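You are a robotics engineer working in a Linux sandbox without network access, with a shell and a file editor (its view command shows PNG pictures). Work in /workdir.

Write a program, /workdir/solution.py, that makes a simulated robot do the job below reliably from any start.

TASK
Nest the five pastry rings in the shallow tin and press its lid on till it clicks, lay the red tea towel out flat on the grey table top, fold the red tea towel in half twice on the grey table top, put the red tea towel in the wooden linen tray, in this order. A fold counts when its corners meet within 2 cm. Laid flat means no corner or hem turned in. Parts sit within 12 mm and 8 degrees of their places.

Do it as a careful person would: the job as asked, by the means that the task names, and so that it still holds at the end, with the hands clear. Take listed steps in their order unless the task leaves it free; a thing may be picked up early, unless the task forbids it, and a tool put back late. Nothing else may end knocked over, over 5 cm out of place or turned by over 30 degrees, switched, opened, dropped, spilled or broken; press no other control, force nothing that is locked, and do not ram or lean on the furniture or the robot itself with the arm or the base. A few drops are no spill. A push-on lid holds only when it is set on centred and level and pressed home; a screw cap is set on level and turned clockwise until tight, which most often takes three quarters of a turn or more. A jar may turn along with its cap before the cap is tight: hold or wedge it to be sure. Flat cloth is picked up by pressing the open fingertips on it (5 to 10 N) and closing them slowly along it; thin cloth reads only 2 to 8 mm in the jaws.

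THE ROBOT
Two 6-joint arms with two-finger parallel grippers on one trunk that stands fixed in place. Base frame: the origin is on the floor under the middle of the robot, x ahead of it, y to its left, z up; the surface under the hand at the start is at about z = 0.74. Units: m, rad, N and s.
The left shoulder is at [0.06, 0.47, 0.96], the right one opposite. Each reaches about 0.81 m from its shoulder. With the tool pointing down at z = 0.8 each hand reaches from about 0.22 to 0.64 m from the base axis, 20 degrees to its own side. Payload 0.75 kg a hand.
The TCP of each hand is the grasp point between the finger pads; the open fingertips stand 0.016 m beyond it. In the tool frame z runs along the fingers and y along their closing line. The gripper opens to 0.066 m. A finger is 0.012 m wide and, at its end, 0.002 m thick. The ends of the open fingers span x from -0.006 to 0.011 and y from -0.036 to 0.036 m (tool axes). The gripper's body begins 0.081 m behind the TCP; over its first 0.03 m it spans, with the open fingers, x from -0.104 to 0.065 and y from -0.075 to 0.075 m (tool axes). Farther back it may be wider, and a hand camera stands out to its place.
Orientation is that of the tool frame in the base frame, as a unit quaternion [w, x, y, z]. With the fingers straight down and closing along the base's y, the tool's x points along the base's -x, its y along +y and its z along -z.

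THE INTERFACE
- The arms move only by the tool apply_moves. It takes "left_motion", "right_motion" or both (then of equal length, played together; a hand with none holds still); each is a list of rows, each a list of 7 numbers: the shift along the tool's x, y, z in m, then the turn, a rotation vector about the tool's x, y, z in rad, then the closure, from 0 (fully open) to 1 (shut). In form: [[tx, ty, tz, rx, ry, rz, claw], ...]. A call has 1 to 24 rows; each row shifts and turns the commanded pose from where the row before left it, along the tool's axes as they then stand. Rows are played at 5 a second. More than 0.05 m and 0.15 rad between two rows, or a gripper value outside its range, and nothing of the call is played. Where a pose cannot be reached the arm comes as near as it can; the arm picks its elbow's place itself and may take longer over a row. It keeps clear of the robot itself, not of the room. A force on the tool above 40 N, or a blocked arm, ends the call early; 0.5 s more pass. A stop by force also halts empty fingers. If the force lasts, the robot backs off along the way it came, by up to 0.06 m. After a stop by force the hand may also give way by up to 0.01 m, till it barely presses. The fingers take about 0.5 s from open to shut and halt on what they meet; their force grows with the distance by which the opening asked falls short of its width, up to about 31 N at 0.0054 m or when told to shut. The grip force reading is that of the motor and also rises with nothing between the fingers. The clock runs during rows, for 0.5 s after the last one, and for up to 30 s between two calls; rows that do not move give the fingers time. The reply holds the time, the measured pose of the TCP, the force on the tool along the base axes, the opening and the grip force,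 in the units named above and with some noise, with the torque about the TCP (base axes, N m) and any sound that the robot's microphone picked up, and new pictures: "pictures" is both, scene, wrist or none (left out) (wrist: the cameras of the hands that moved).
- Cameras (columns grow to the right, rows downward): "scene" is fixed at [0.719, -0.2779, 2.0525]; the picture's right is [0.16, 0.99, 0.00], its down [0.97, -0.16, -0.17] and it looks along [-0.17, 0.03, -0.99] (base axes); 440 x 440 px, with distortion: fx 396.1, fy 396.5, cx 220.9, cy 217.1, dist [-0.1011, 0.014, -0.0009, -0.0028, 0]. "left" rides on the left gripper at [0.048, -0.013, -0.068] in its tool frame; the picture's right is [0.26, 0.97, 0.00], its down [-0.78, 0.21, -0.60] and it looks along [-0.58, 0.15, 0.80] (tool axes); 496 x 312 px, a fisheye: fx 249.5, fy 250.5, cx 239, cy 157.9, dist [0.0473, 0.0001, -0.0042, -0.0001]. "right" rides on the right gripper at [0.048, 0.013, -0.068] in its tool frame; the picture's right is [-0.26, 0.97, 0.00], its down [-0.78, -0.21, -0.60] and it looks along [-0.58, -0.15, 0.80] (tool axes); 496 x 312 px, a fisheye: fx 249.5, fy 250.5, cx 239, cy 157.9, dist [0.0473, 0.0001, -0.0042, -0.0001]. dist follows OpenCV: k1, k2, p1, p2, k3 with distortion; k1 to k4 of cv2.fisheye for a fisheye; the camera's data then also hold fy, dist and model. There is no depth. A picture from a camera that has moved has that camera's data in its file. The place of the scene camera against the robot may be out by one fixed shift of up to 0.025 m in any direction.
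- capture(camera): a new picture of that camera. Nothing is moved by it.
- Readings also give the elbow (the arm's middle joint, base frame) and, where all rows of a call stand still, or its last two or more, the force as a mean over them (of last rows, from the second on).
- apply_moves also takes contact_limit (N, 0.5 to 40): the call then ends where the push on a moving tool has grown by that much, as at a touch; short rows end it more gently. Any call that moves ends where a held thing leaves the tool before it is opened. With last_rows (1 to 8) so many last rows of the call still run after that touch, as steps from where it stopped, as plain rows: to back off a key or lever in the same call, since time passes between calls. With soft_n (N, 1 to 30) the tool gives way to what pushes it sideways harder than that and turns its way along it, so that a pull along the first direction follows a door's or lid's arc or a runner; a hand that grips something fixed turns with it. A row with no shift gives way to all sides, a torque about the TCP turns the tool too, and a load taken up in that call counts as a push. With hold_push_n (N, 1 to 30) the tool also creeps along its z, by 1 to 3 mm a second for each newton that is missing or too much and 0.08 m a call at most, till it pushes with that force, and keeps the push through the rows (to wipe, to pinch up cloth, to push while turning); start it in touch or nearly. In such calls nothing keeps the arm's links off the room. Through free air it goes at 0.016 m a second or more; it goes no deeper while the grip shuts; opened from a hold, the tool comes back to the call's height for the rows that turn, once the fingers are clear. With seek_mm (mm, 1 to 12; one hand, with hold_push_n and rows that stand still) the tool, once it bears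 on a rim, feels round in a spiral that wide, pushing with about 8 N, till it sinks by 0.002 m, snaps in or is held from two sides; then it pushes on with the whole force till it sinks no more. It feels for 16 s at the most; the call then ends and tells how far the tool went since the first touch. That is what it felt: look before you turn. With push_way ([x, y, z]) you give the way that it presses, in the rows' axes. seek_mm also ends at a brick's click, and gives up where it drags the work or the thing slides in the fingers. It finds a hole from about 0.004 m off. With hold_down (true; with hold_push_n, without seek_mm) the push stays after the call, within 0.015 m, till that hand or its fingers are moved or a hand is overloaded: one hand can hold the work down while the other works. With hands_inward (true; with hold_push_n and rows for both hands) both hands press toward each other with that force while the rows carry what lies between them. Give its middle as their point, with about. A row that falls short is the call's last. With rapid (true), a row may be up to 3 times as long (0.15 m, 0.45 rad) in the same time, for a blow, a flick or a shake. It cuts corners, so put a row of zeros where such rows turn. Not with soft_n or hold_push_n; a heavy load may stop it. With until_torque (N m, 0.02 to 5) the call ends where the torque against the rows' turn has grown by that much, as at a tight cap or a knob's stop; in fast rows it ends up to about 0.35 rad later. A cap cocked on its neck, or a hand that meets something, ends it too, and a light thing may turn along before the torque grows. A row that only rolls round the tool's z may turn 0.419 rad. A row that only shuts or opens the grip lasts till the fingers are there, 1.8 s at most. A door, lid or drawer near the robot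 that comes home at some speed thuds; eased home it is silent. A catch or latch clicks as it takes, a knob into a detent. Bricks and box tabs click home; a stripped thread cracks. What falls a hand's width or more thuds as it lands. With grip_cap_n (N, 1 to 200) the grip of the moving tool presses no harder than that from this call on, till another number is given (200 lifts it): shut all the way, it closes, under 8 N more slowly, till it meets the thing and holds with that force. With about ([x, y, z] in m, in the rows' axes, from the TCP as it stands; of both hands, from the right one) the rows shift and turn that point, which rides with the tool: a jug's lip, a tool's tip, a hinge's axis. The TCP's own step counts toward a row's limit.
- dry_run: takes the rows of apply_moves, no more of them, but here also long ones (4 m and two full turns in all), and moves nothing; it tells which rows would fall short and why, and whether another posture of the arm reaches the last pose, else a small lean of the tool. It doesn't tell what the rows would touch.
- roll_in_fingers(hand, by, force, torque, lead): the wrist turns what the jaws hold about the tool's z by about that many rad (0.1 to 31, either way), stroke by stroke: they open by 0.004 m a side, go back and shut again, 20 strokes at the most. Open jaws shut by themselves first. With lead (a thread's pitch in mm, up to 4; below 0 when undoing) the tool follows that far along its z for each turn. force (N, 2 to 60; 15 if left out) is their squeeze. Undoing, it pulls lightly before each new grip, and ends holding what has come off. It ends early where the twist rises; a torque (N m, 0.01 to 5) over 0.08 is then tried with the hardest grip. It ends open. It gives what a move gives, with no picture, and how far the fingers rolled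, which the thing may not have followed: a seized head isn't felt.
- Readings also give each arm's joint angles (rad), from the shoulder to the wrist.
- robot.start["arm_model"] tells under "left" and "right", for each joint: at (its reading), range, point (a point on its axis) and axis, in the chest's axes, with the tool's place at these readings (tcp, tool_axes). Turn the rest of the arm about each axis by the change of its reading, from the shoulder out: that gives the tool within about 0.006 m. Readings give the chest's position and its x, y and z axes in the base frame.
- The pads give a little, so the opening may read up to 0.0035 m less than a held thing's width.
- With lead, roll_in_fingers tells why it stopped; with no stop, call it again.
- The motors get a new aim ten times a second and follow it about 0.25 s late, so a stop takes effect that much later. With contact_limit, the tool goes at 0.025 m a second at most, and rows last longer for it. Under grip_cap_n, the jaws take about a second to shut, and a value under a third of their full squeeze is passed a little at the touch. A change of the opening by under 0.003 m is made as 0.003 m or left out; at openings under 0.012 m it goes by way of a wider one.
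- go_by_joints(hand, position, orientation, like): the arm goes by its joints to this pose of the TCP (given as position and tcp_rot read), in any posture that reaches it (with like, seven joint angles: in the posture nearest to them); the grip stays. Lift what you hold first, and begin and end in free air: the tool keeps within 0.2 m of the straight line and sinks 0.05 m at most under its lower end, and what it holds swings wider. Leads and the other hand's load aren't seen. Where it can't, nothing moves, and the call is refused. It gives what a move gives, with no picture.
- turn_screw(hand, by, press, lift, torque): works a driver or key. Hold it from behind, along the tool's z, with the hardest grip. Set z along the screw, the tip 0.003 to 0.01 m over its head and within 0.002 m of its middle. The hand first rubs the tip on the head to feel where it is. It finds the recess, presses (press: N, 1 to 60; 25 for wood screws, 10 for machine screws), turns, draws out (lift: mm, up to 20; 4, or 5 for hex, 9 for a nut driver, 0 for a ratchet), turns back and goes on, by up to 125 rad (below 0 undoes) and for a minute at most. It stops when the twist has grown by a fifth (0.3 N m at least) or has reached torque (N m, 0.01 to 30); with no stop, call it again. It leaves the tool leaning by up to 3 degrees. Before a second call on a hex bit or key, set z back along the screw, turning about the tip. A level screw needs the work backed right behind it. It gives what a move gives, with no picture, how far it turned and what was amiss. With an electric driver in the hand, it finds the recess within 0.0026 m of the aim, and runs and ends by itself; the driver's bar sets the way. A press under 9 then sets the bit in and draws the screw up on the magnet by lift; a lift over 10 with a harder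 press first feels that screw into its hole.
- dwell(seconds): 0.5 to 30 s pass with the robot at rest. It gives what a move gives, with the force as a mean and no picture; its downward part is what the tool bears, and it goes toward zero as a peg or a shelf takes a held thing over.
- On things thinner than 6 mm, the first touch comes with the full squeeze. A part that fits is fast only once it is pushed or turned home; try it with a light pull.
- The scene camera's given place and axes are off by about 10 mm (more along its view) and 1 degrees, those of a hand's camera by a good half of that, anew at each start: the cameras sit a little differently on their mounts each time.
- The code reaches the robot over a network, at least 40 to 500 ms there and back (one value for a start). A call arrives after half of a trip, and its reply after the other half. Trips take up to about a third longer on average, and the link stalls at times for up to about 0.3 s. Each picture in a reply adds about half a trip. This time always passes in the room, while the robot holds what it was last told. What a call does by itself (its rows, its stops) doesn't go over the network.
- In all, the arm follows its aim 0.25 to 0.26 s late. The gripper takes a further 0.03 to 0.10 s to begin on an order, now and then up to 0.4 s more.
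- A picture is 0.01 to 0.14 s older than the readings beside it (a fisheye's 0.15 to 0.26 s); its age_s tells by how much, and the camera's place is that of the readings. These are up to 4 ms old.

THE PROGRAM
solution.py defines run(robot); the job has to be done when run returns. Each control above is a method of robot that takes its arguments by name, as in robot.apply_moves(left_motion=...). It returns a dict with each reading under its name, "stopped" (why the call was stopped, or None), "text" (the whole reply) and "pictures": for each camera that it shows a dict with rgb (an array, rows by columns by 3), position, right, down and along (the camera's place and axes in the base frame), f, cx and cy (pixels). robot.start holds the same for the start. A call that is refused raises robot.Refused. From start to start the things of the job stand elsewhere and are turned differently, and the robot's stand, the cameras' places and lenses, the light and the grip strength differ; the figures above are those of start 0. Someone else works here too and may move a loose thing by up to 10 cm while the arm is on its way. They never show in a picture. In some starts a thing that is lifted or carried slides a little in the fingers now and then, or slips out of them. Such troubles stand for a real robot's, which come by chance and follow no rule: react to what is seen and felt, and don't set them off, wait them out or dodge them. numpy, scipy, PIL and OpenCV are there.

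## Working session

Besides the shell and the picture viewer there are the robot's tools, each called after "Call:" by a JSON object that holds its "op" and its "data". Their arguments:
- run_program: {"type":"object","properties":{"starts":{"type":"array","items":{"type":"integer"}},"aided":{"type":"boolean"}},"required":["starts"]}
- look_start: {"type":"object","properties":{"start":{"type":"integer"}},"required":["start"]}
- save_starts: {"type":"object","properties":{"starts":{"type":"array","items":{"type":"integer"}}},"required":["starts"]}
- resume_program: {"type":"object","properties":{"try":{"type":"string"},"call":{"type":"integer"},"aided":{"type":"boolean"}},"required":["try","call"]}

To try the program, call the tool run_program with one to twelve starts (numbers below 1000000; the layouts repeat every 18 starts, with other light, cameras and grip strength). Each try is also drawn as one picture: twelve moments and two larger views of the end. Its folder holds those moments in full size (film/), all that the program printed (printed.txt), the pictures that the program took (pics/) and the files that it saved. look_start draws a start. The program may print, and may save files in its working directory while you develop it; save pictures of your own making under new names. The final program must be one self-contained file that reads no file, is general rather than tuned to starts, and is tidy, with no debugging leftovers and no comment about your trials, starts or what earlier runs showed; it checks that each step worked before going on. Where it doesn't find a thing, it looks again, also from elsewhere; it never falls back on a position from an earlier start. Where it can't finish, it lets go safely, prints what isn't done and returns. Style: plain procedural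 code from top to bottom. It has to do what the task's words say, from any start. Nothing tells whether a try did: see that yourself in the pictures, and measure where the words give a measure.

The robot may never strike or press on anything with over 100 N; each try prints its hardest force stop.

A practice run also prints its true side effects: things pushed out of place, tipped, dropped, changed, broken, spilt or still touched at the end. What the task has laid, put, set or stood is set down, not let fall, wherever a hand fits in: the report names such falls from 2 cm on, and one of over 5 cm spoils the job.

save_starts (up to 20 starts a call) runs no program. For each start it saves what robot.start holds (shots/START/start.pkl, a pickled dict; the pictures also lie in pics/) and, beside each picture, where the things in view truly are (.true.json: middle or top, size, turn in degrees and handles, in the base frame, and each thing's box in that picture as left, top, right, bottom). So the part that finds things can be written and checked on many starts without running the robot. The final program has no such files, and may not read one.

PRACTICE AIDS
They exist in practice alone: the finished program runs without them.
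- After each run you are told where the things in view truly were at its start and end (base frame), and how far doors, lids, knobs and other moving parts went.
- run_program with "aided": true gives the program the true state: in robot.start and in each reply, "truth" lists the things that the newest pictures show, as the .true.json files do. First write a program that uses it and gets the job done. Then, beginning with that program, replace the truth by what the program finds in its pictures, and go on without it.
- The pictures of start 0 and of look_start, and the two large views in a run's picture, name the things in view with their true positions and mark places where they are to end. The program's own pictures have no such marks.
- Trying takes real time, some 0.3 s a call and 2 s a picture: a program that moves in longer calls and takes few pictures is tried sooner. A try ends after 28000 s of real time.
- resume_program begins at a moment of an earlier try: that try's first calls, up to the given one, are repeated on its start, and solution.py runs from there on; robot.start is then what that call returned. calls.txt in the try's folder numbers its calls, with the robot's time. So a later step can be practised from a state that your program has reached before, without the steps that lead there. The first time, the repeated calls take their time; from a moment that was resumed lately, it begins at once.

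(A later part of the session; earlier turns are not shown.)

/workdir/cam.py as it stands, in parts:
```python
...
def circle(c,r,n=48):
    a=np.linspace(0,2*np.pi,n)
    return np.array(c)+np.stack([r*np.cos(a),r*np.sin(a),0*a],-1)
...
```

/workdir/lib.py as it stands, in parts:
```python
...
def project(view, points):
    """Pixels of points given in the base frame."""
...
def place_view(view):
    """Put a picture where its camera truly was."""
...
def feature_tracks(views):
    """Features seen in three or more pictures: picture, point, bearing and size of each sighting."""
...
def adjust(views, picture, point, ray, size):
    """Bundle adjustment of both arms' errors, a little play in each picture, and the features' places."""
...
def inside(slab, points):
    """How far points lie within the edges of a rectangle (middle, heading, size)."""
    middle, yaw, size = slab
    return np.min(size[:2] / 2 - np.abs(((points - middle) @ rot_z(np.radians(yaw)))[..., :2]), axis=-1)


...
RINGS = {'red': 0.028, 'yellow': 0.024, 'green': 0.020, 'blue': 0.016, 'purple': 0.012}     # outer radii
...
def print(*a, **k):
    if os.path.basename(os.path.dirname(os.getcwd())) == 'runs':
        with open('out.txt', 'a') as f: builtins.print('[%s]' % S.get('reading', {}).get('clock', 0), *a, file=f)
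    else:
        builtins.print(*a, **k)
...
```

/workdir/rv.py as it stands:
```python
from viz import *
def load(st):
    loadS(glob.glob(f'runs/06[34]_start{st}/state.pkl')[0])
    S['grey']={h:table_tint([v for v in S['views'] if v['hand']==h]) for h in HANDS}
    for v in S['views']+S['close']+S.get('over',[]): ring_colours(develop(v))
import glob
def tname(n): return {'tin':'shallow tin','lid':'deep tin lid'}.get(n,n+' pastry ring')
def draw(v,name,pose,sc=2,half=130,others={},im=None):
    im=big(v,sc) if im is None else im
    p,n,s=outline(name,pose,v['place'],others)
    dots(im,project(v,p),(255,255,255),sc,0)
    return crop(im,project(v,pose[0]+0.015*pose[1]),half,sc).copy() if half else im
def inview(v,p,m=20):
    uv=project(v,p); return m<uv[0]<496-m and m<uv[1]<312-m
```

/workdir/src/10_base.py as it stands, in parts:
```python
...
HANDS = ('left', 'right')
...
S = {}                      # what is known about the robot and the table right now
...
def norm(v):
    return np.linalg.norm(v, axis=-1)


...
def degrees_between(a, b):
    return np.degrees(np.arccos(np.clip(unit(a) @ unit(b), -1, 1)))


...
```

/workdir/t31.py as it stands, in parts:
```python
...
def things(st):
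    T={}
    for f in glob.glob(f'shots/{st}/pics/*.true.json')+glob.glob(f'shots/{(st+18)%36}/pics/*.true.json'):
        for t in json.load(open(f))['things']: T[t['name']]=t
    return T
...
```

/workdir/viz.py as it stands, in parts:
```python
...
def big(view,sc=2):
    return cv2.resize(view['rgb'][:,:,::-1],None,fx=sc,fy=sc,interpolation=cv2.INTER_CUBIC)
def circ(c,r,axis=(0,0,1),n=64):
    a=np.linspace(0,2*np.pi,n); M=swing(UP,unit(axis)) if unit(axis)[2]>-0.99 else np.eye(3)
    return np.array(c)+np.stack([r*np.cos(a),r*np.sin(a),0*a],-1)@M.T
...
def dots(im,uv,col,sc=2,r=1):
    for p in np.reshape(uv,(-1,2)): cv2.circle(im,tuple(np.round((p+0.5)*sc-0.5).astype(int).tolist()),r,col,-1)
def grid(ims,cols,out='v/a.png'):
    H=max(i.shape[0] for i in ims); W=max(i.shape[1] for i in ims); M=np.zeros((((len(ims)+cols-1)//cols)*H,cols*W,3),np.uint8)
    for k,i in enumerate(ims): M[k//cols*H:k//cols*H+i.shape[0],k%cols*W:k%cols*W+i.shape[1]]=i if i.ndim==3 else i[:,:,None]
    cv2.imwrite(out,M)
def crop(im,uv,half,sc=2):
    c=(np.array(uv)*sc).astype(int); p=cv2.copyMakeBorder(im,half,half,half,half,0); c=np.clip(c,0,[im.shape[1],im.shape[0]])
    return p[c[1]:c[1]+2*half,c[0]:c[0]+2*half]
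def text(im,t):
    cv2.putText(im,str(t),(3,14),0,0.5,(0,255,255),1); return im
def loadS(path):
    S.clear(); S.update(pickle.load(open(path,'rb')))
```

Call:
{"op": "run_program", "data": {"starts": [37,39,40,41,45,46], "aided": true}}

```text
start 37: the program ran to its end; ended at 278 s after 135 calls; force stops 0; side effects: pr lid is still touched; picture: runs/066_start37/film.png
truly, at the start (base frame, m): shallow tin middle [0.378, 0.142, 0.759], turned -90.0 degrees; purple pastry ring middle [0.481, 0.174, 0.767], turned -34.0 degrees; blue pastry ring middle [0.491, 0.275, 0.767], turned 20.0 degrees; green pastry ring middle [0.259, 0.188, 0.767], turned 95.0 degrees; yellow pastry ring middle [0.355, 0.245, 0.767], turned -156.0 degrees; red pastry ring middle [0.512, 0.09, 0.762], turned 91.0 degrees; deep tin lid middle [0.641, 0.168, 0.773], turned 68.0 degrees; red tea towel middle [0.437, -0.121, 0.757], its own corners [[0.315, -0.047, 0.77], [0.35, -0.241, 0.741], [0.578, -0.209, 0.755], [0.561, -0.054, 0.741]], 25% lying open; grey table top top [0.598, -0.123, 0.74], turned -90.0 degrees; linen tray top [0.438, -0.451, 0.746], turned -74.0 degrees; pastry board middle [0.378, 0.187, 0.746], turned -90.0 degrees; wooden linen tray middle [0.438, -0.451, 0.757], turned -74.0 degrees
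truly, at the end (base frame, m): shallow tin middle [0.378, 0.142, 0.759], turned -90.0 degrees; purple pastry ring middle [0.377, 0.142, 0.771], turned -45.0 degrees; blue pastry ring middle [0.378, 0.143, 0.771], turned 44.0 degrees; green pastry ring middle [0.377, 0.143, 0.771], turned 104.0 degrees; yellow pastry ring middle [0.378, 0.144, 0.771], turned -165.0 degrees; red pastry ring middle [0.377, 0.143, 0.771], turned 15.0 degrees; deep tin lid middle [0.309, 0.116, 0.828], turned 16.0 degrees; red tea towel middle [0.437, -0.121, 0.757], its own corners [[0.315, -0.047, 0.77], [0.35, -0.241, 0.741], [0.578, -0.209, 0.755], [0.561, -0.054, 0.741]], 25% lying open; grey table top top [0.598, -0.123, 0.74], turned -90.0 degrees; linen tray top [0.438, -0.451, 0.746], turned -74.0 degrees; pastry board middle [0.378, 0.187, 0.746], turned -90.0 degrees; wooden linen tray middle [0.438, -0.451, 0.757], turned -74.0 degrees; wooden coaster middle [0.587, 0.182, 0.744], turned -91.0 degrees; blue washing tub middle [0.618, 0.392, 0.772], turned -90.0 degrees

start 39: the program ran to its end; ended at 255 s after 108 calls; force stops 0; side effects: pr lid is still touched; picture: runs/066_start39/film.png
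truly, at the start (base frame, m): shallow tin middle [0.328, 0.092, 0.759], turned -90.0 degrees; purple pastry ring middle [0.382, 0.162, 0.767], turned -27.0 degrees; blue pastry ring middle [0.212, 0.119, 0.767], turned -48.0 degrees; green pastry ring middle [0.258, 0.227, 0.767], turned -80.0 degrees; yellow pastry ring middle [0.219, 0.047, 0.767], turned -6.0 degrees; red pastry ring middle [0.341, 0.226, 0.767], turned 83.0 degrees; deep tin lid middle [0.55, 0.166, 0.773], turned -95.0 degrees; red tea towel middle [0.387, -0.171, 0.757], its own corners [[0.265, -0.097, 0.77], [0.3, -0.291, 0.741], [0.526, -0.248, 0.761], [0.511, -0.104, 0.741]], 24% lying open; grey table top top [0.548, -0.173, 0.74], turned -90.0 degrees; linen tray top [0.4, -0.418, 0.746], turned -78.0 degrees; pastry board middle [0.328, 0.137, 0.746], turned -90.0 degrees; wooden linen tray middle [0.4, -0.418, 0.757], turned -78.0 degrees; wooden coaster middle [0.588, 0.133, 0.744], turned -73.0 degrees; blue washing tub middle [0.568, 0.342, 0.772], turned -90.0 degrees
truly, at the end (base frame, m): shallow tin middle [0.328, 0.092, 0.759], turned -90.0 degrees; purple pastry ring middle [0.325, 0.091, 0.771], turned -38.0 degrees; blue pastry ring middle [0.325, 0.091, 0.771], turned -97.0 degrees; green pastry ring middle [0.326, 0.093, 0.771], turned -84.0 degrees; yellow pastry ring middle [0.327, 0.092, 0.771], turned 113.0 degrees; red pastry ring middle [0.328, 0.091, 0.771], turned 70.0 degrees; deep tin lid middle [0.274, 0.038, 0.827], turned -118.0 degrees; red tea towel middle [0.387, -0.171, 0.757], its own corners [[0.265, -0.097, 0.77], [0.3, -0.291, 0.741], [0.526, -0.248, 0.761], [0.511, -0.104, 0.741]], 24% lying open; grey table top top [0.548, -0.173, 0.74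], turned -90.0 degrees; linen tray top [0.4, -0.418, 0.746], turned -78.0 degrees; pastry board middle [0.328, 0.137, 0.746], turned -90.0 degrees; wooden linen tray middle [0.4, -0.418, 0.757], turned -78.0 degrees; wooden coaster middle [0.588, 0.133, 0.744], turned -72.0 degrees; blue washing tub middle [0.568, 0.342, 0.772], turned -90.0 degrees

start 40: the program ran to its end; ended at 515 s after 205 calls; force stops 0; side effects: none; picture: runs/066_start40/film.png
truly, at the start (base frame, m): shallow tin middle [0.366, 0.131, 0.759], turned -87.0 degrees; purple pastry ring middle [0.309, 0.199, 0.767], turned -61.0 degrees; blue pastry ring middle [0.534, 0.192, 0.756], turned -86.0 degrees; green pastry ring middle [0.241, 0.251, 0.767], turned 44.0 degrees; yellow pastry ring middle [0.401, 0.253, 0.767], turned -49.0 degrees; red pastry ring middle [0.449, 0.093, 0.767], turned -174.0 degrees; deep tin lid middle [0.62, 0.172, 0.775], turned 9.0 degrees; red tea towel middle [0.437, -0.121, 0.757], its own corners [[0.315, -0.047, 0.77], [0.35, -0.241, 0.741], [0.578, -0.209, 0.755], [0.561, -0.054, 0.741]], 25% lying open; grey table top top [0.598, -0.123, 0.74], turned -90.0 degrees; linen tray top [0.462, -0.46, 0.746], turned -82.0 degrees
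truly, at the end (base frame, m): shallow tin middle [0.385, 0.127, 0.759], turned -88.0 degrees; purple pastry ring middle [0.404, 0.216, 0.767], turned -61.0 degrees; blue pastry ring middle [0.38, 0.133, 0.771], turned -60.0 degrees; green pastry ring middle [0.382, 0.131, 0.771], turned 52.0 degrees; yellow pastry ring middle [0.383, 0.13, 0.771], turned -60.0 degrees; red pastry ring middle [0.383, 0.129, 0.777], turned -170.0 degrees; deep tin lid middle [0.62, 0.172, 0.775], turned 9.0 degrees; red tea towel middle [0.437, -0.121, 0.757], its own corners [[0.315, -0.047, 0.77], [0.35, -0.241, 0.741], [0.578, -0.209, 0.755], [0.561, -0.054, 0.741]], 25% lying open; grey table top top [0.598, -0.123, 0.74], turned -90.0 degrees; linen tray top [0.462, -0.46, 0.746], turned -82.0 degrees; pastry board middle [0.365, 0.175, 0.746], turned -87.0 degrees; wooden coaster middle [0.612, 0.156, 0.744], turned -58.0 degrees; wooden linen tray middle [0.462, -0.46, 0.757], turned -82.0 degrees; blue washing tub middle [0.644, 0.381, 0.772], turned -88.0 degrees

start 41: the program ran to its end; ended at 291 s after 133 calls; force stops 0; side effects: pr lid is still touched; picture: runs/066_start41/film.png
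truly, at the start (base frame, m): shallow tin middle [0.338, 0.166, 0.759], turned -108.0 degrees; purple pastry ring middle [0.456, 0.371, 0.752], turned 179.0 degrees; blue pastry ring middle [0.243, 0.141, 0.761], turned 46.0 degrees; green pastry ring middle [0.257, 0.271, 0.767], turned -37.0 degrees; yellow pastry ring middle [0.371, 0.332, 0.767], turned -79.0 degrees; red pastry ring middle [0.486, 0.227, 0.767], turned -75.0 degrees; deep tin lid middle [0.625, 0.229, 0.771], turned 159.0 degrees; red tea towel middle [0.437, -0.071, 0.757], its own corners [[0.315, 0.003, 0.77], [0.35, -0.191, 0.741], [0.578, -0.159, 0.755], [0.561, -0.004, 0.741]], 25% lying open; grey table top top [0.598, -0.073, 0.74], turned -90.0 degrees; linen tray top [0.438, -0.357, 0.746], turned -74.0 degrees; pastry board middle [0.376, 0.244, 0.746], turned -92.0 degrees; wooden coaster middle [0.585, 0.176, 0.744], turned -92.0 degrees; wooden linen tray middle [0.438, -0.357, 0.757], turned -74.0 degrees; blue washing tub middle [0.618, 0.442, 0.772], turned -90.0 degrees
truly, at the end (base frame, m): shallow tin middle [0.338, 0.166, 0.759], turned -108.0 degrees; purple pastry ring middle [0.339, 0.169, 0.771], turned 30.0 degrees; blue pastry ring middle [0.34, 0.168, 0.771], turned 4.0 degrees; green pastry ring middle [0.339, 0.166, 0.771], turned -37.0 degrees; yellow pastry ring middle [0.341, 0.166, 0.771], turned -102.0 degrees; red pastry ring middle [0.338, 0.165, 0.771], turned -92.0 degrees; deep tin lid middle [0.295, 0.11, 0.83], turned 138.0 degrees; red tea towel middle [0.437, -0.071, 0.757], its own corners [[0.315, 0.003, 0.77], [0.35, -0.191, 0.741], [0.578, -0.159, 0.755], [0.561, -0.004, 0.741]], 25% lying open; grey table top top [0.598, -0.073, 0.74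], turned -90.0 degrees; linen tray top [0.438, -0.357, 0.746], turned -74.0 degrees; pastry board middle [0.376, 0.244, 0.746], turned -92.0 degrees; wooden linen tray middle [0.438, -0.357, 0.757], turned -74.0 degrees; wooden coaster middle [0.584, 0.176, 0.744], turned -92.0 degrees

start 45: the program ran to its end; ended at 246 s after 114 calls; force stops 0; side effects: pr lid is still touched; picture: runs/066_start45/film.png
truly, at the start (base frame, m): shallow tin middle [0.371, 0.085, 0.757], turned -116.0 degrees; purple pastry ring middle [0.408, 0.191, 0.767], turned 13.0 degrees; blue pastry ring middle [0.28, 0.094, 0.767], turned -166.0 degrees; green pastry ring middle [0.308, 0.259, 0.767], turned -14.0 degrees; yellow pastry ring middle [0.332, 0.179, 0.767], turned -163.0 degrees; red pastry ring middle [0.502, 0.132, 0.767], turned 20.0 degrees; deep tin lid middle [0.632, 0.151, 0.772], turned -173.0 degrees; red tea towel middle [0.437, -0.121, 0.757], its own corners [[0.315, -0.047, 0.77], [0.35, -0.241, 0.741], [0.578, -0.209, 0.755], [0.561, -0.054, 0.741]], 25% lying open; grey table top top [0.598, -0.123, 0.74], turned -90.0 degrees; linen tray top [0.411, -0.522, 0.746], turned -81.0 degrees; wooden linen tray middle [0.411, -0.522, 0.757], turned -81.0 degrees; pastry board middle [0.378, 0.187, 0.746], turned -90.0 degrees
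truly, at the end (base frame, m): shallow tin middle [0.37, 0.113, 0.759], turned -116.0 degrees; purple pastry ring middle [0.366, 0.116, 0.771], turned 3.0 degrees; blue pastry ring middle [0.368, 0.116, 0.771], turned -155.0 degrees; green pastry ring middle [0.37, 0.115, 0.771], turned -23.0 degrees; yellow pastry ring middle [0.368, 0.114, 0.771], turned -166.0 degrees; red pastry ring middle [0.37, 0.112, 0.771], turned 9.0 degrees; deep tin lid middle [0.356, 0.038, 0.829], turned -162.0 degrees; red tea towel middle [0.437, -0.121, 0.757], its own corners [[0.315, -0.047, 0.77], [0.35, -0.241, 0.741], [0.578, -0.209, 0.755], [0.561, -0.054, 0.741]], 25% lying open; grey table top top [0.598, -0.123, 0.74], turned -90.0 degrees; linen tray top [0.411, -0.522, 0.746], turned -81.0 degrees; pastry board middle [0.378, 0.187, 0.746], turned -90.0 degrees; wooden linen tray middle [0.411, -0.522, 0.757], turned -81.0 degrees; wooden coaster middle [0.62, 0.2, 0.744], turned -119.0 degrees; blue washing tub middle [0.586, 0.382, 0.772], turned -91.0 degrees

start 46: the program ran to its end; ended at 248 s after 120 calls; force stops 0; side effects: pr lid is still touched; picture: runs/066_start46/film.png
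truly, at the start (base frame, m): shallow tin middle [0.297, 0.083, 0.757], turned -64.0 degrees; purple pastry ring middle [0.306, 0.219, 0.767], turned -155.0 degrees; blue pastry ring middle [0.301, 0.168, 0.767], turned -133.0 degrees; green pastry ring middle [0.281, 0.278, 0.767], turned -109.0 degrees; yellow pastry ring middle [0.389, 0.269, 0.767], turned 112.0 degrees; red pastry ring middle [0.476, 0.136, 0.767], turned -92.0 degrees; deep tin lid middle [0.636, 0.139, 0.773], turned -176.0 degrees; red tea towel middle [0.437, -0.121, 0.757], its own corners [[0.315, -0.048, 0.77], [0.35, -0.241, 0.741], [0.578, -0.209, 0.755], [0.561, -0.054, 0.741]], 25% lying open; grey table top top [0.598, -0.123, 0.74], turned -90.0 degrees; linen tray top [0.455, -0.428, 0.746], turned -114.0 degrees; pastry board middle [0.382, 0.183, 0.746], turned -92.0 degrees; wooden linen tray middle [0.455, -0.428, 0.757], turned -114.0 degrees
truly, at the end (base frame, m): shallow tin middle [0.312, 0.11, 0.759], turned -67.0 degrees; purple pastry ring middle [0.309, 0.117, 0.771], turned -164.0 degrees; blue pastry ring middle [0.309, 0.117, 0.771], turned -135.0 degrees; green pastry ring middle [0.31, 0.115, 0.771], turned -125.0 degrees; yellow pastry ring middle [0.31, 0.113, 0.771], turned 90.0 degrees; red pastry ring middle [0.311, 0.111, 0.771], turned -108.0 degrees; deep tin lid middle [0.239, 0.099, 0.83], turned 129.0 degrees; red tea towel middle [0.437, -0.121, 0.757], its own corners [[0.315, -0.048, 0.77], [0.35, -0.241, 0.741], [0.578, -0.209, 0.755], [0.561, -0.054, 0.741]], 25% lying open; grey table top top [0.598, -0.123, 0.74], turned -90.0 degrees; linen tray top [0.455, -0.428, 0.746], turned -114.0 degrees; pastry board middle [0.382, 0.183, 0.746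], turned -92.0 degrees; wooden linen tray middle [0.455, -0.428, 0.757], turned -114.0 degrees; wooden coaster middle [0.61, 0.194, 0.744], turned -70.0 degrees
```

```bash
cd /workdir; cut -c1-150 runs/066_start40/out.txt | grep -v "^\[.*\] held" | head -150
```

```text
[25.2] found red score 0.00 foot [451.5  96.4 747.1] tilt 2.3 true [ 2.  4. -5.] 0
[25.2] found yellow score 0.00 foot [401.  258.5 747.3] tilt 4.8 true [ 1.  5. -5.] 0
[25.2] found green score 0.00 foot [241.5 252.9 752.1] tilt 2.1 true [0. 2. 0.] 0
[25.2] found blue score 0.00 foot [519.4 195.4 751.7] tilt 85.6 true [ 0.  4. -3.] 90
[25.2] found purple score 0.00 foot [309.4 201.7 750.5] tilt 0.9 true [ 1.  3. -1.] 0
[25.2] found tin score 0.00 foot [367.9 134.5 746.5] tilt 1.2 true [ 2.  4. -6.] 0
[25.2] found lid score 0.00 foot [621.  177.1 740.1] tilt 2.5 true [ 2.  5. -9.] 0
[48.5] confirm tin score 0.64 foot [367.8 134.4 747.5] tilt 0.2 true [ 2.  3. -5.] 0
[48.5] tin depth 0.047005658192308133 tilt 0.2146454784766839
[55.2] confirm red score 0.58 foot [452.2  96.8 746.5] tilt 1.0 true [ 3.  4. -5.] 0
[55.2] take red hindrance 0.0 slack 0.3333467489653349 tilt 0.0
[68.4] gap 0.0546 32.5
[70.7] target tin score 0.69 foot [368.6 134.  747.5] tilt 0.0 true [ 3.  3. -5.] 0
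[77.0] off [ 1.6299  2.2492 -0.315 ]
[79.0] down [ 2.0143 -0.134  -3.1753] [-6.5, 6.3, 1.7]
[80.4] down [0.5829 0.6727 0.6471] [1.9, -2.4, 6.4]
[85.5] target red score 0.49 foot [369.9 134.6 752.1] tilt 0.0 true [ 3.  4. -4.] 0
[92.2] confirm yellow score 0.54 foot [402.1 256.9 748.5] tilt 0.6 true [ 1.  4. -3.] 0
[92.2] take yellow hindrance 0.0 slack 0.5672587537891735 tilt 0.0
[101.9] gap 0.0464 33.4
[104.2] target red score 0.39 foot [369.8 134.5 752.2] tilt 0.0 true [ 3.  3. -4.] 0
[110.4] off [-0.29   -1.46    0.3031]
[112.5] down [ 1.4723  3.182  -4.4353] [0.6, -0.9, 2.1]
[114.2] down [ 0.1773  0.5019 -0.0271] [1.8, -1.0, 3.7]
[118.5] target yellow score 0.65 foot [369.5 134.9 751.5] tilt 0.0 true [ 2.  4. -5.] 0
[124.7] confirm green score 0.50 foot [242.1 254.  751.1] tilt 0.5 true [ 1.  3. -1.] 0
[124.7] take green hindrance 0.0 slack 0.1568817098455605 tilt 9.999999999999975
[136.1] gap 0.0386 32.7
[138.7] target yellow score 0.80 foot [369.3 135.2 751.5] tilt 0.0 true [ 2.  4. -5.] 0
[140.8] off [-0.3036 -0.2425 -0.015 ]
[142.2] down [-0.1356  1.2421 -0.2219] [6.7, -8.1, 0.6]
[144.2] down [-0.7499  1.4184 -1.5934] [0.0, 0.2, 3.1]
[148.6] target green score 0.66 foot [364.8 138.1 751.5] tilt 0.0 true [ 2.  2. -5.] 0
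[155.5] confirm blue score 0.58 foot [521.1 195.7 748.6] tilt 89.7 true [ 2.  4. -7.] 90
[161.9] end blue score 0.07 foot [521.1 195.7 748.6] tilt 89.7 true [ 2.  4. -7.] 90
[169.6] end blue score 0.14 foot [551.1 196.8 748.8] tilt 90.3 true [ 2.  4. -7.] 90
[169.6] take blue hindrance 0.30058465968666354 slack 0.3895839968397785 tilt 70.0
[185.5] gap 0.0304 33.5
[185.5] aside [0.401  0.2418 0.7862] tilt 54.99999999999999 lean 13.697143452146019 0.0
[209.1] confirm blue score 0.69 foot [400.4 240.1 747.1] tilt 0.5 true [ 1.  4. -5.] 180
[209.1] take blue hindrance 0.0 slack 0.5570864677722345 tilt 8.537736462515939e-07
[220.6] gap 0.0308 33.0
[222.8] target green score 0.57 foot [365.1 138.4 751.5] tilt 0.0 true [ 2.  2. -5.] 0
[226.1] off [-0.2938  0.8175 -1.4998]
[228.0] down [-0.7015  0.6506 -4.3839] [0.5, 0.1, 3.6]
[229.6] down [ 0.234   0.2276 -0.6179] [0.0, -0.9, 2.9]
[234.1] target blue score 0.26 foot [365.5 138.3 751.5] tilt 0.0 true [ 2.  3. -5.] 180
[265.3] confirm blue score 0.42 foot [366.9 136.8 753.5] tilt 7.6 true [ 2.  3. -3.] 180
[265.3] take blue hindrance 4.443573028648435 slack 0.47349338031345245 tilt 0.0
[284.0] gap 0.0039 32.5
[294.4] confirm blue score 0.05 foot [353.2 151.5 758.8] tilt 90.0 true [-20.  17. -12.] 180
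[325.7] confirm blue score 0.60 foot [392.3 123.2 749.6] tilt 12.7 true [ 6.  1. -7.] 180
[325.7] take blue hindrance 3.0273417583319624 slack 0.2584965959131652 tilt 4.999999999999992
[338.1] gap 0.0 26.0
[346.3] confirm blue score 0.40 foot [389.3 133.1 751.2] tilt 5.5 true [ 4.  2. -5.] 180
[377.8] confirm blue score 0.44 foot [390.3 134.8 749.6] tilt 6.6 true [ 5.  3. -7.] 180
[377.8] take blue hindrance 3.3951749848119652 slack 0.5546243978956559 tilt 0.0
[400.5] gap 0.0406 33.6
[407.2] confirm blue score 0.36 foot [385.5 137.2 751.3] tilt 6.6 true [ 4.  4. -5.] 180
[438.1] confirm blue score 0.31 foot [386.9 132.2 750.4] tilt 11.1 true [ 5.  1. -6.] 180
[445.2] confirm blue score 0.36 foot [383.6 134.4 751.8] tilt 3.8 true [ 3.  2. -4.] 180
[476.1] confirm blue score 0.34 foot [384.2 134.3 750.7] tilt 2.3 true [ 4.  2. -5.] 180
[507.7] confirm blue score 0.34 foot [387.4 135.8 751.3] tilt 10.4 true [ 5.  3. -5.] 180
[514.9] confirm blue score 0.34 foot [389.1 133.2 750.9] tilt 14.7 true [ 6.  2. -6.] 180
[514.9] Traceback (most recent call last):
  File "solution.py", line 1370, in run
    nest_rings()
    ~~~~~~~~~~^^
  File "solution.py", line 1272, in nest_rings
    locate(name)
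    ~~~~~~^^^^^^
  File "solution.py", line 1027, in locate
    raise Trouble(f'the {name} part was not found')
<run_path>.Trouble: the blue part was not found

[514.9] saved state at call 204 clock 514.9
```

```bash
cd /workdir && cat > t59.py <<'E'
from rv import *
from t31 import things,rect
ims=[]
for st in (40,37,45,48,51,53):
    load(st); T=things(st%18); views=S['views']
    S['errors']={h:np.zeros(24) for h in HANDS}
    tr=feature_tracks([place_view(v) for v in views]); x,X,px=adjust(views,*tr)
    pic,pt=tr[:2]
    good=np.bincount(pt[px<1.0],minlength=len(X))>=3
    left=np.bincount(pt,weights=[views[i]['hand']=='left' for i in pic],minlength=len(X))/np.bincount(pt)
    im=np.zeros((450,750,3),np.uint8)
    for p in X[good]:
        d=p[2]-0.74
        col=(255,255,255) if p[2]<0.3 else tuple(int(c) for c in cv2.applyColorMap(np.uint8([[np.clip(128+d*6000,0,255)]]),cv2.COLORMAP_JET)[0,0])
        cv2.circle(im,(int((p[1]+0.8)*500),int(p[0]*500)),2,col,-1)
    b=T['pastry board']; tr_=T['linen tray']
    for nm,slab,z in (('board',(np.array(b['centre']),b['yaw'],np.array(b['size'])),0.752),('tray',(np.array(tr_['top']),tr_['yaw'],np.array(tr_['size'])),0.746)):
        m=good&(inside(slab,X)>0.01)&(abs(X[:,2]-z)<0.015); print(st,nm,m.sum(),np.percentile((X[m,2]-z)*1000,[10,50,90]).round(1) if m.any() else '',end=' | ')
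    m=good&(X[:,2]<0.3); print('floor',m.sum(),np.percentile(X[m,2]*1000,[10,50,90]).round() if m.any() else '', 'all',good.sum(),'shared',((left>0)&(left<1)&good).sum())
    ims.append(text(im,st))
grid(ims,3)
E
python3 t59.py
```

```text
40 board 1 [7.2 7.2 7.2] | 40 tray 2 [-12.3 -12.1 -11.8] | floor 0  all 866 shared 415
37 board 5 [ 2.6  4.7 13. ] | 37 tray 1 [-1.6 -1.6 -1.6] | floor 0  all 909 shared 455
45 board 2 [-3.4  0.   3.5] | 45 tray 0  | floor 0  all 814 shared 400
48 board 4 [-4.6 -4.2 -0.1] | 48 tray 2 [1.7 3.2 4.7] | floor 0  all 798 shared 376
51 board 2 [-4.  -1.6  0.8] | 51 tray 0  | floor 0  all 873 shared 413
53 board 5 [-4.2 -1.6  4.1] | 53 tray 2 [-0.7 -0.5 -0.3] | floor 0  all 771 shared 372
```

View /workdir/v/a.png

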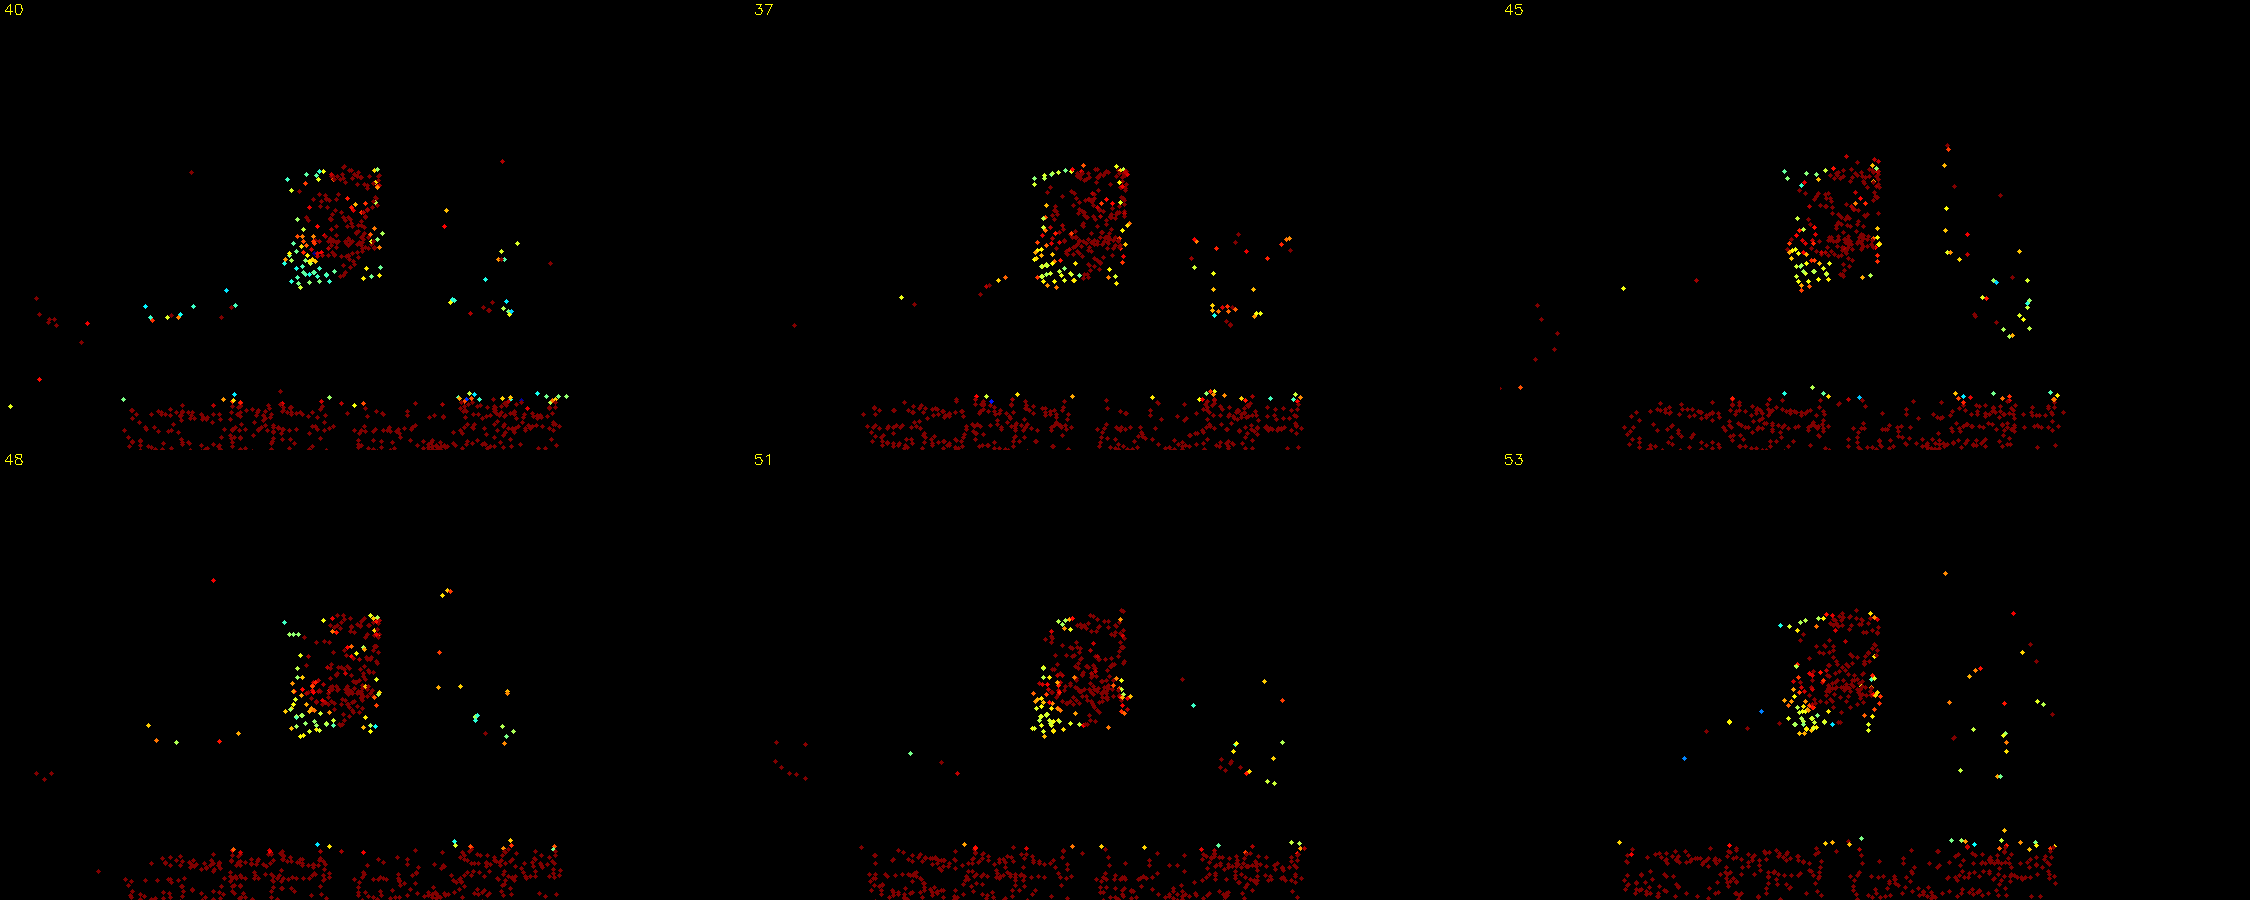

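```bash
cd /workdir && grep " end " runs/066_start4[01]/out.txt; cat > t60.py <<'E'
from rv import *
ims=[]
for st in (40,41):
  loadS(f'runs/066_start{st}/state.pkl')
  for t in S['trace']:
    if t['what']=='end':
        v=t['views'][-1]; rim=t['pose'][0]+0.03*t['pose'][1]
        print(degrees_between(v['place']-rim,t['pose'][1]),norm(v['place']-rim))
        im=big(v,5); ims.append(crop(im,project(v,rim),230,5).copy())
        dots(im,project(v,circ(rim,RINGS[t['name']],t['pose'][1],24)),(255,255,255),5,1); ims.append(crop(im,project(v,rim),230,5).copy())
grid(ims,4)
E
python3 t60.py
```

```text
runs/066_start40/out.txt:[161.9] end blue score 0.07 foot [521.1 195.7 748.6] tilt 89.7 true [ 2.  4. -7.] 90
runs/066_start40/out.txt:[169.6] end blue score 0.14 foot [551.1 196.8 748.8] tilt 90.3 true [ 2.  4. -7.] 90
runs/066_start41/out.txt:[192.9] end purple score 0.11 foot [463.3 384.1 751.8] tilt 90.7 true [ 7. -2. -0.] 90
runs/066_start41/out.txt:[200.6] end purple score 0.05 foot [463.5 354.1 751.4] tilt 89.3 true [ 7. -2. -0.] 90
68.83573116504108 0.16898495054609294
57.47811398531816 0.17031130932136385
55.082286171067224 0.1719600528054748
55.21755257000662 0.17045777494364178
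```

View /workdir/v/a.png

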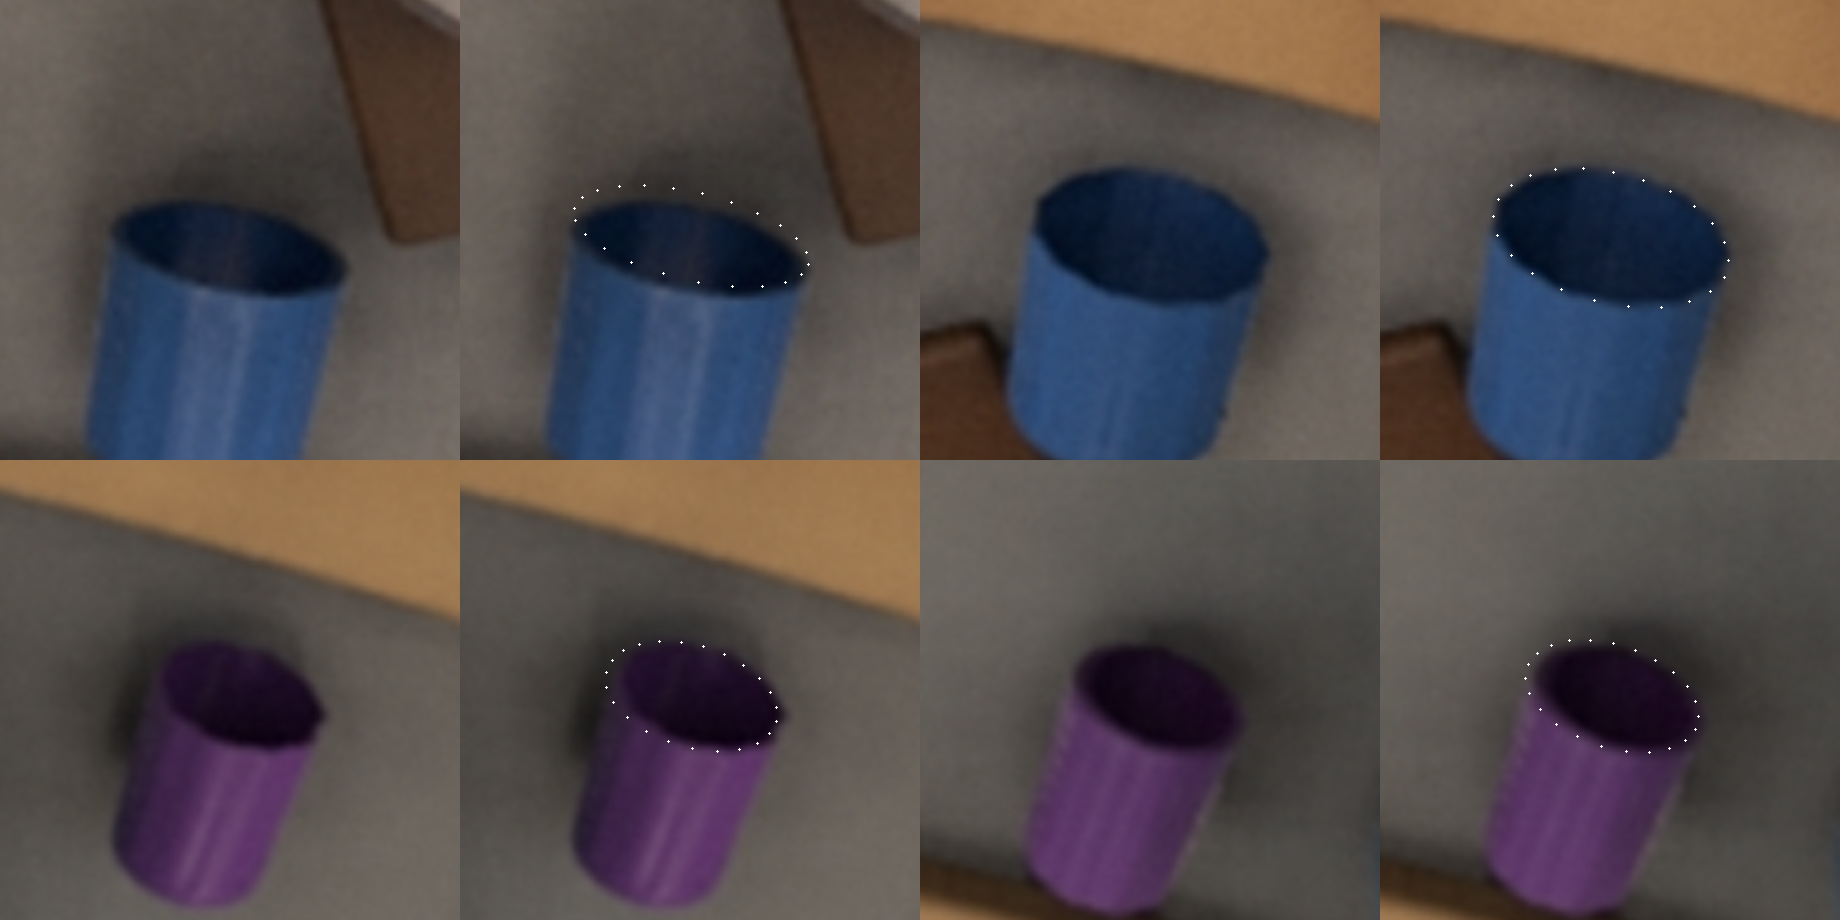

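```bash
cd /workdir && for s in 37 39 41 45 46; do echo == $s; awk '/saved rings/{f=1} f' runs/066_start$s/out.txt | cut -c1-170; done; cat > t61.py <<'E'
from rv import *
ims=[]
for st in (37,39,46):
  loadS(f'runs/066_start{st}/state.pkl')
  tr=[t for t in S['trace'] if t['held'] and t['held'][0]=='lid']
  for c in sorted({t['clock'] for t in tr}):
    ts=[t for t in tr if t['clock']==c]; v=ts[0]['views'][-1]; im=big(v,2)[:480,150:850].copy(); im0=big(v,2)
    for t in ts: draw(v,t['name'],t['pose'],2,0,{},im0)
    ims.append(im0[:440,:760])
grid(ims,3)
E
python3 t61.py
```

```text
== 37
[247.2] saved rings at call 120 clock 247.2
[253.1] confirm red score 0.51 foot [383.  138.5 755.7] tilt 0.9 true [ 6. -5. -0.] 0
[253.1] tin tin score 0.51 foot [383.1 137.7 751.8] tilt 0.1 true [ 5. -4. -0.] 0
[260.5] confirm lid score 0.52 foot [645.4 163.  747.1] tilt 9.8 true [ 6. -7. -0.] 12
[260.5] take lid hindrance 0.0 slack 0.16384696895510742 tilt 35.0
[272.0] gap 0.0204 32.8
[272.0] held lid score 0.40 foot [645.3 161.5 797.2] tilt 10.8 true [ 7. -8. -1.] 12 [0.0327 0.0011 0.0516] [-0.5814 -0.0064 -0.8136]
[275.3] held lid score 0.56 foot [456.7 147.  792.4] tilt 3.7 true [ 7. -7. -1.] 2 [0.0333 0.0007 0.0517] [-0.6161  0.0063 -0.7876]
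[275.3] target red score 0.74 foot [382.6 138.1 755.7] tilt 0.0 true [ 6. -5. -0.] 0
[275.3] target tin score 0.16 foot [382.9 137.1 751.8] tilt 0.0 true [ 5. -5. -0.] 0
[277.8] held lid score 0.59 foot [315.  109.7 801.2] tilt 0.8 true [ 6. -7. -1.] 1 [0.0332 0.0009 0.0517] [-0.6145  0.0026 -0.7889]
[277.8] target red score 0.72 foot [384.  137.5 755.5] tilt 0.0 true [ 7. -6. -0.] 0
[277.8] target tin score 0.60 foot [384.3 136.9 751.8] tilt 0.0 true [ 6. -5. -0.] 0
[277.8] saved state at call 134 clock 277.8
== 39
[221.5] saved rings at call 94 clock 221.5
[228.2] confirm red score 0.55 foot [332.   92.8 757.2] tilt 1.7 true [4. 1. 1.] 0
[228.2] tin tin score 0.55 foot [331.9  92.9 753.2] tilt 0.1 true [4. 1. 1.] 0
[236.1] confirm lid score 0.54 foot [558.7 163.3 745.9] tilt 11.2 true [ 5.  0. -1.] 10
[236.1] take lid hindrance 0.0 slack 0.36336960392577256 tilt 0.0
[248.2] gap 0.0205 20.9
[248.2] held lid score 0.49 foot [557.6 164.3 800.9] tilt 7.8 true [ 6. -0. -2.] 10 [0.0033 0.0001 0.0585] [-0.056   0.019  -0.9983]
[251.4] held lid score 0.54 foot [400.8 123.2 805.8] tilt 0.3 true [ 6.  0. -2.] 3 [0.0032 0.0002 0.0584] [-0.0523  0.0202 -0.9984]
[251.4] target red score 0.77 foot [331.6  92.1 757.1] tilt 0.0 true [4. 1. 1.] 0
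[251.4] target tin score 0.75 foot [332.1  92.8 753.2] tilt 0.0 true [4. 1. 1.] 0
[254.2] held lid score 0.56 foot [279.3  38.7 799.4] tilt 0.3 true [ 5.  1. -1.] 2 [ 0.0032 -0.      0.058 ] [-0.0467  0.0271 -0.9985]
[254.2] target red score 0.78 foot [332.1  92.5 757. ] tilt 0.0 true [4. 2. 1.] 0
[254.2] target tin score 0.71 foot [332.1  92.7 753.2] tilt 0.0 true [4. 1. 1.] 0
[254.2] saved state at call 107 clock 254.2
== 41
[260.6] saved rings at call 118 clock 260.6
[266.6] confirm red score 0.45 foot [345.9 163.2 756.9] tilt 1.8 true [ 8. -2.  1.] 0
[266.6] tin tin score 0.45 foot [344.8 163.1 752.9] tilt 0.1 true [ 7. -3.  1.] 0
[274.1] confirm lid score 0.49 foot [630.7 221.8 744. ] tilt 9.5 true [ 8. -4. -1.] 8
[274.1] take lid hindrance 0.0 slack 0.13499615025842004 tilt 14.99999999999997
[285.3] gap 0.0205 33.4
[285.3] held lid score 0.50 foot [626.8 224.  797.2] tilt 10.6 true [ 9. -5. -3.] 9 [0.0132 0.0008 0.0539] [-0.2727  0.0041 -0.9621]
[288.4] held lid score 0.56 foot [412.  203.3 803.4] tilt 0.8 true [ 9. -4. -2.] 3 [0.0131 0.001  0.0542] [-0.269   0.0028 -0.9631]
[288.4] target red score 0.68 foot [345.2 163.3 756.9] tilt 0.0 true [ 7. -2.  1.] 0
[288.4] target tin score 0.50 foot [344.9 163.8 752.9] tilt 0.0 true [ 7. -2.  1.] 0
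[290.9] held lid score 0.57 foot [302.4 107.1 801.8] tilt 0.7 true [ 7. -3. -2.] 3 [0.0133 0.001  0.054 ] [-0.2697  0.0048 -0.9629]
[290.9] target red score 0.53 foot [345.1 163.  756.9] tilt 0.0 true [ 7. -2.  1.] 0
[290.9] target tin score 0.63 foot [345.  163.3 752.9] tilt 0.0 true [ 7. -3.  1.] 0
[290.9] saved state at call 131 clock 290.9
== 45
[215.5] saved rings at call 100 clock 215.5
[221.7] confirm red score 0.51 foot [371.  114.8 753.9] tilt 0.8 true [ 1.  3. -2.] 0
[221.7] tin tin score 0.51 foot [370.5 115.5 750. ] tilt 0.2 true [ 1.  2. -2.] 0
[229.3] confirm lid score 0.50 foot [630.8 159.1 743.2] tilt 11.1 true [ 1.  4. -3.] 10
[229.3] take lid hindrance 0.0 slack 0.19625735517170062 tilt 35.0
[240.6] gap 0.0204 33.1
[240.6] held lid score 0.56 foot [633.9 160.  798.3] tilt 10.7 true [ 2.  5. -4.] 9 [0.0289 0.0016 0.0493] [-0.5539 -0.0109 -0.8325]
[243.7] held lid score 0.57 foot [407.1 182.4 798.2] tilt 0.2 true [ 3.  3. -3.] 1 [0.0289 0.0017 0.0496] [-0.5495 -0.0084 -0.8354]
[243.7] target red score 0.49 foot [370.5 114.6 753.9] tilt 0.0 true [ 1.  3. -2.] 0
[243.7] target tin score 0.00 foot [370.5 115.5 750. ] tilt 0.0 true [ 1.  2. -2.] 0
[246.3] held lid score 0.60 foot [358.4  40.7 801.1] tilt 0.2 true [ 2.  3. -2.] 2 [0.0291 0.0015 0.049 ] [-0.5521 -0.0043 -0.8337]
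[246.3] target red score 0.68 foot [370.7 116.2 754.4] tilt 0.0 true [ 1.  4. -2.] 0
[246.3] target tin score 0.64 foot [371.2 116.7 750.1] tilt 0.0 true [ 1.  4. -2.] 0
[246.3] saved state at call 113 clock 246.3
== 46
[216.6] saved rings at call 105 clock 216.6
[222.5] confirm red score 0.46 foot [313.2 108.7 755.2] tilt 1.9 true [ 2. -2. -1.] 0
[222.5] tin tin score 0.46 foot [313.  108.2 751.4] tilt 0.1 true [ 1. -2. -1.] 0
[230.1] confirm lid score 0.52 foot [634.1 143.2 746.7] tilt 12.5 true [ 1. -1. -1.] 11
[230.1] take lid hindrance 0.0 slack 0.19069031525548752 tilt 39.999999999999986
[242.4] gap 0.0196 33.5
[242.4] held lid score 0.56 foot [634.9 144.4 801.2] tilt 11.9 true [ 2. -1. -0.] 10 [0.0396 0.0024 0.0518] [-0.6353 -0.0233 -0.7719]
[245.9] held lid score 0.56 foot [386.2 106.6 792.9] tilt 0.6 true [ 1. -4.  0.] 1 [0.0392 0.0022 0.052 ] [-0.6202 -0.0168 -0.7843]
[245.9] target red score 0.25 foot [312.3 108.4 755.3] tilt 0.0 true [ 1. -3. -1.] 0
[245.9] target tin score 0.00 foot [313.  108.2 751.4] tilt 0.0 true [ 1. -2. -1.] 0
[248.4] held lid score 0.60 foot [240.8  95.2 802.9] tilt 1.4 true [ 1. -4. -1.] 1 [0.0394 0.0025 0.052 ] [-0.6263 -0.024  -0.7792]
[248.4] target red score 0.71 foot [313.1 109.1 755.3] tilt 0.0 true [ 2. -2. -1.] 0
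[248.4] target tin score 0.17 foot [314.3 109.6 751.3] tilt 0.0 true [ 2. -0. -1.] 0
[248.4] saved state at call 119 clock 248.4
```

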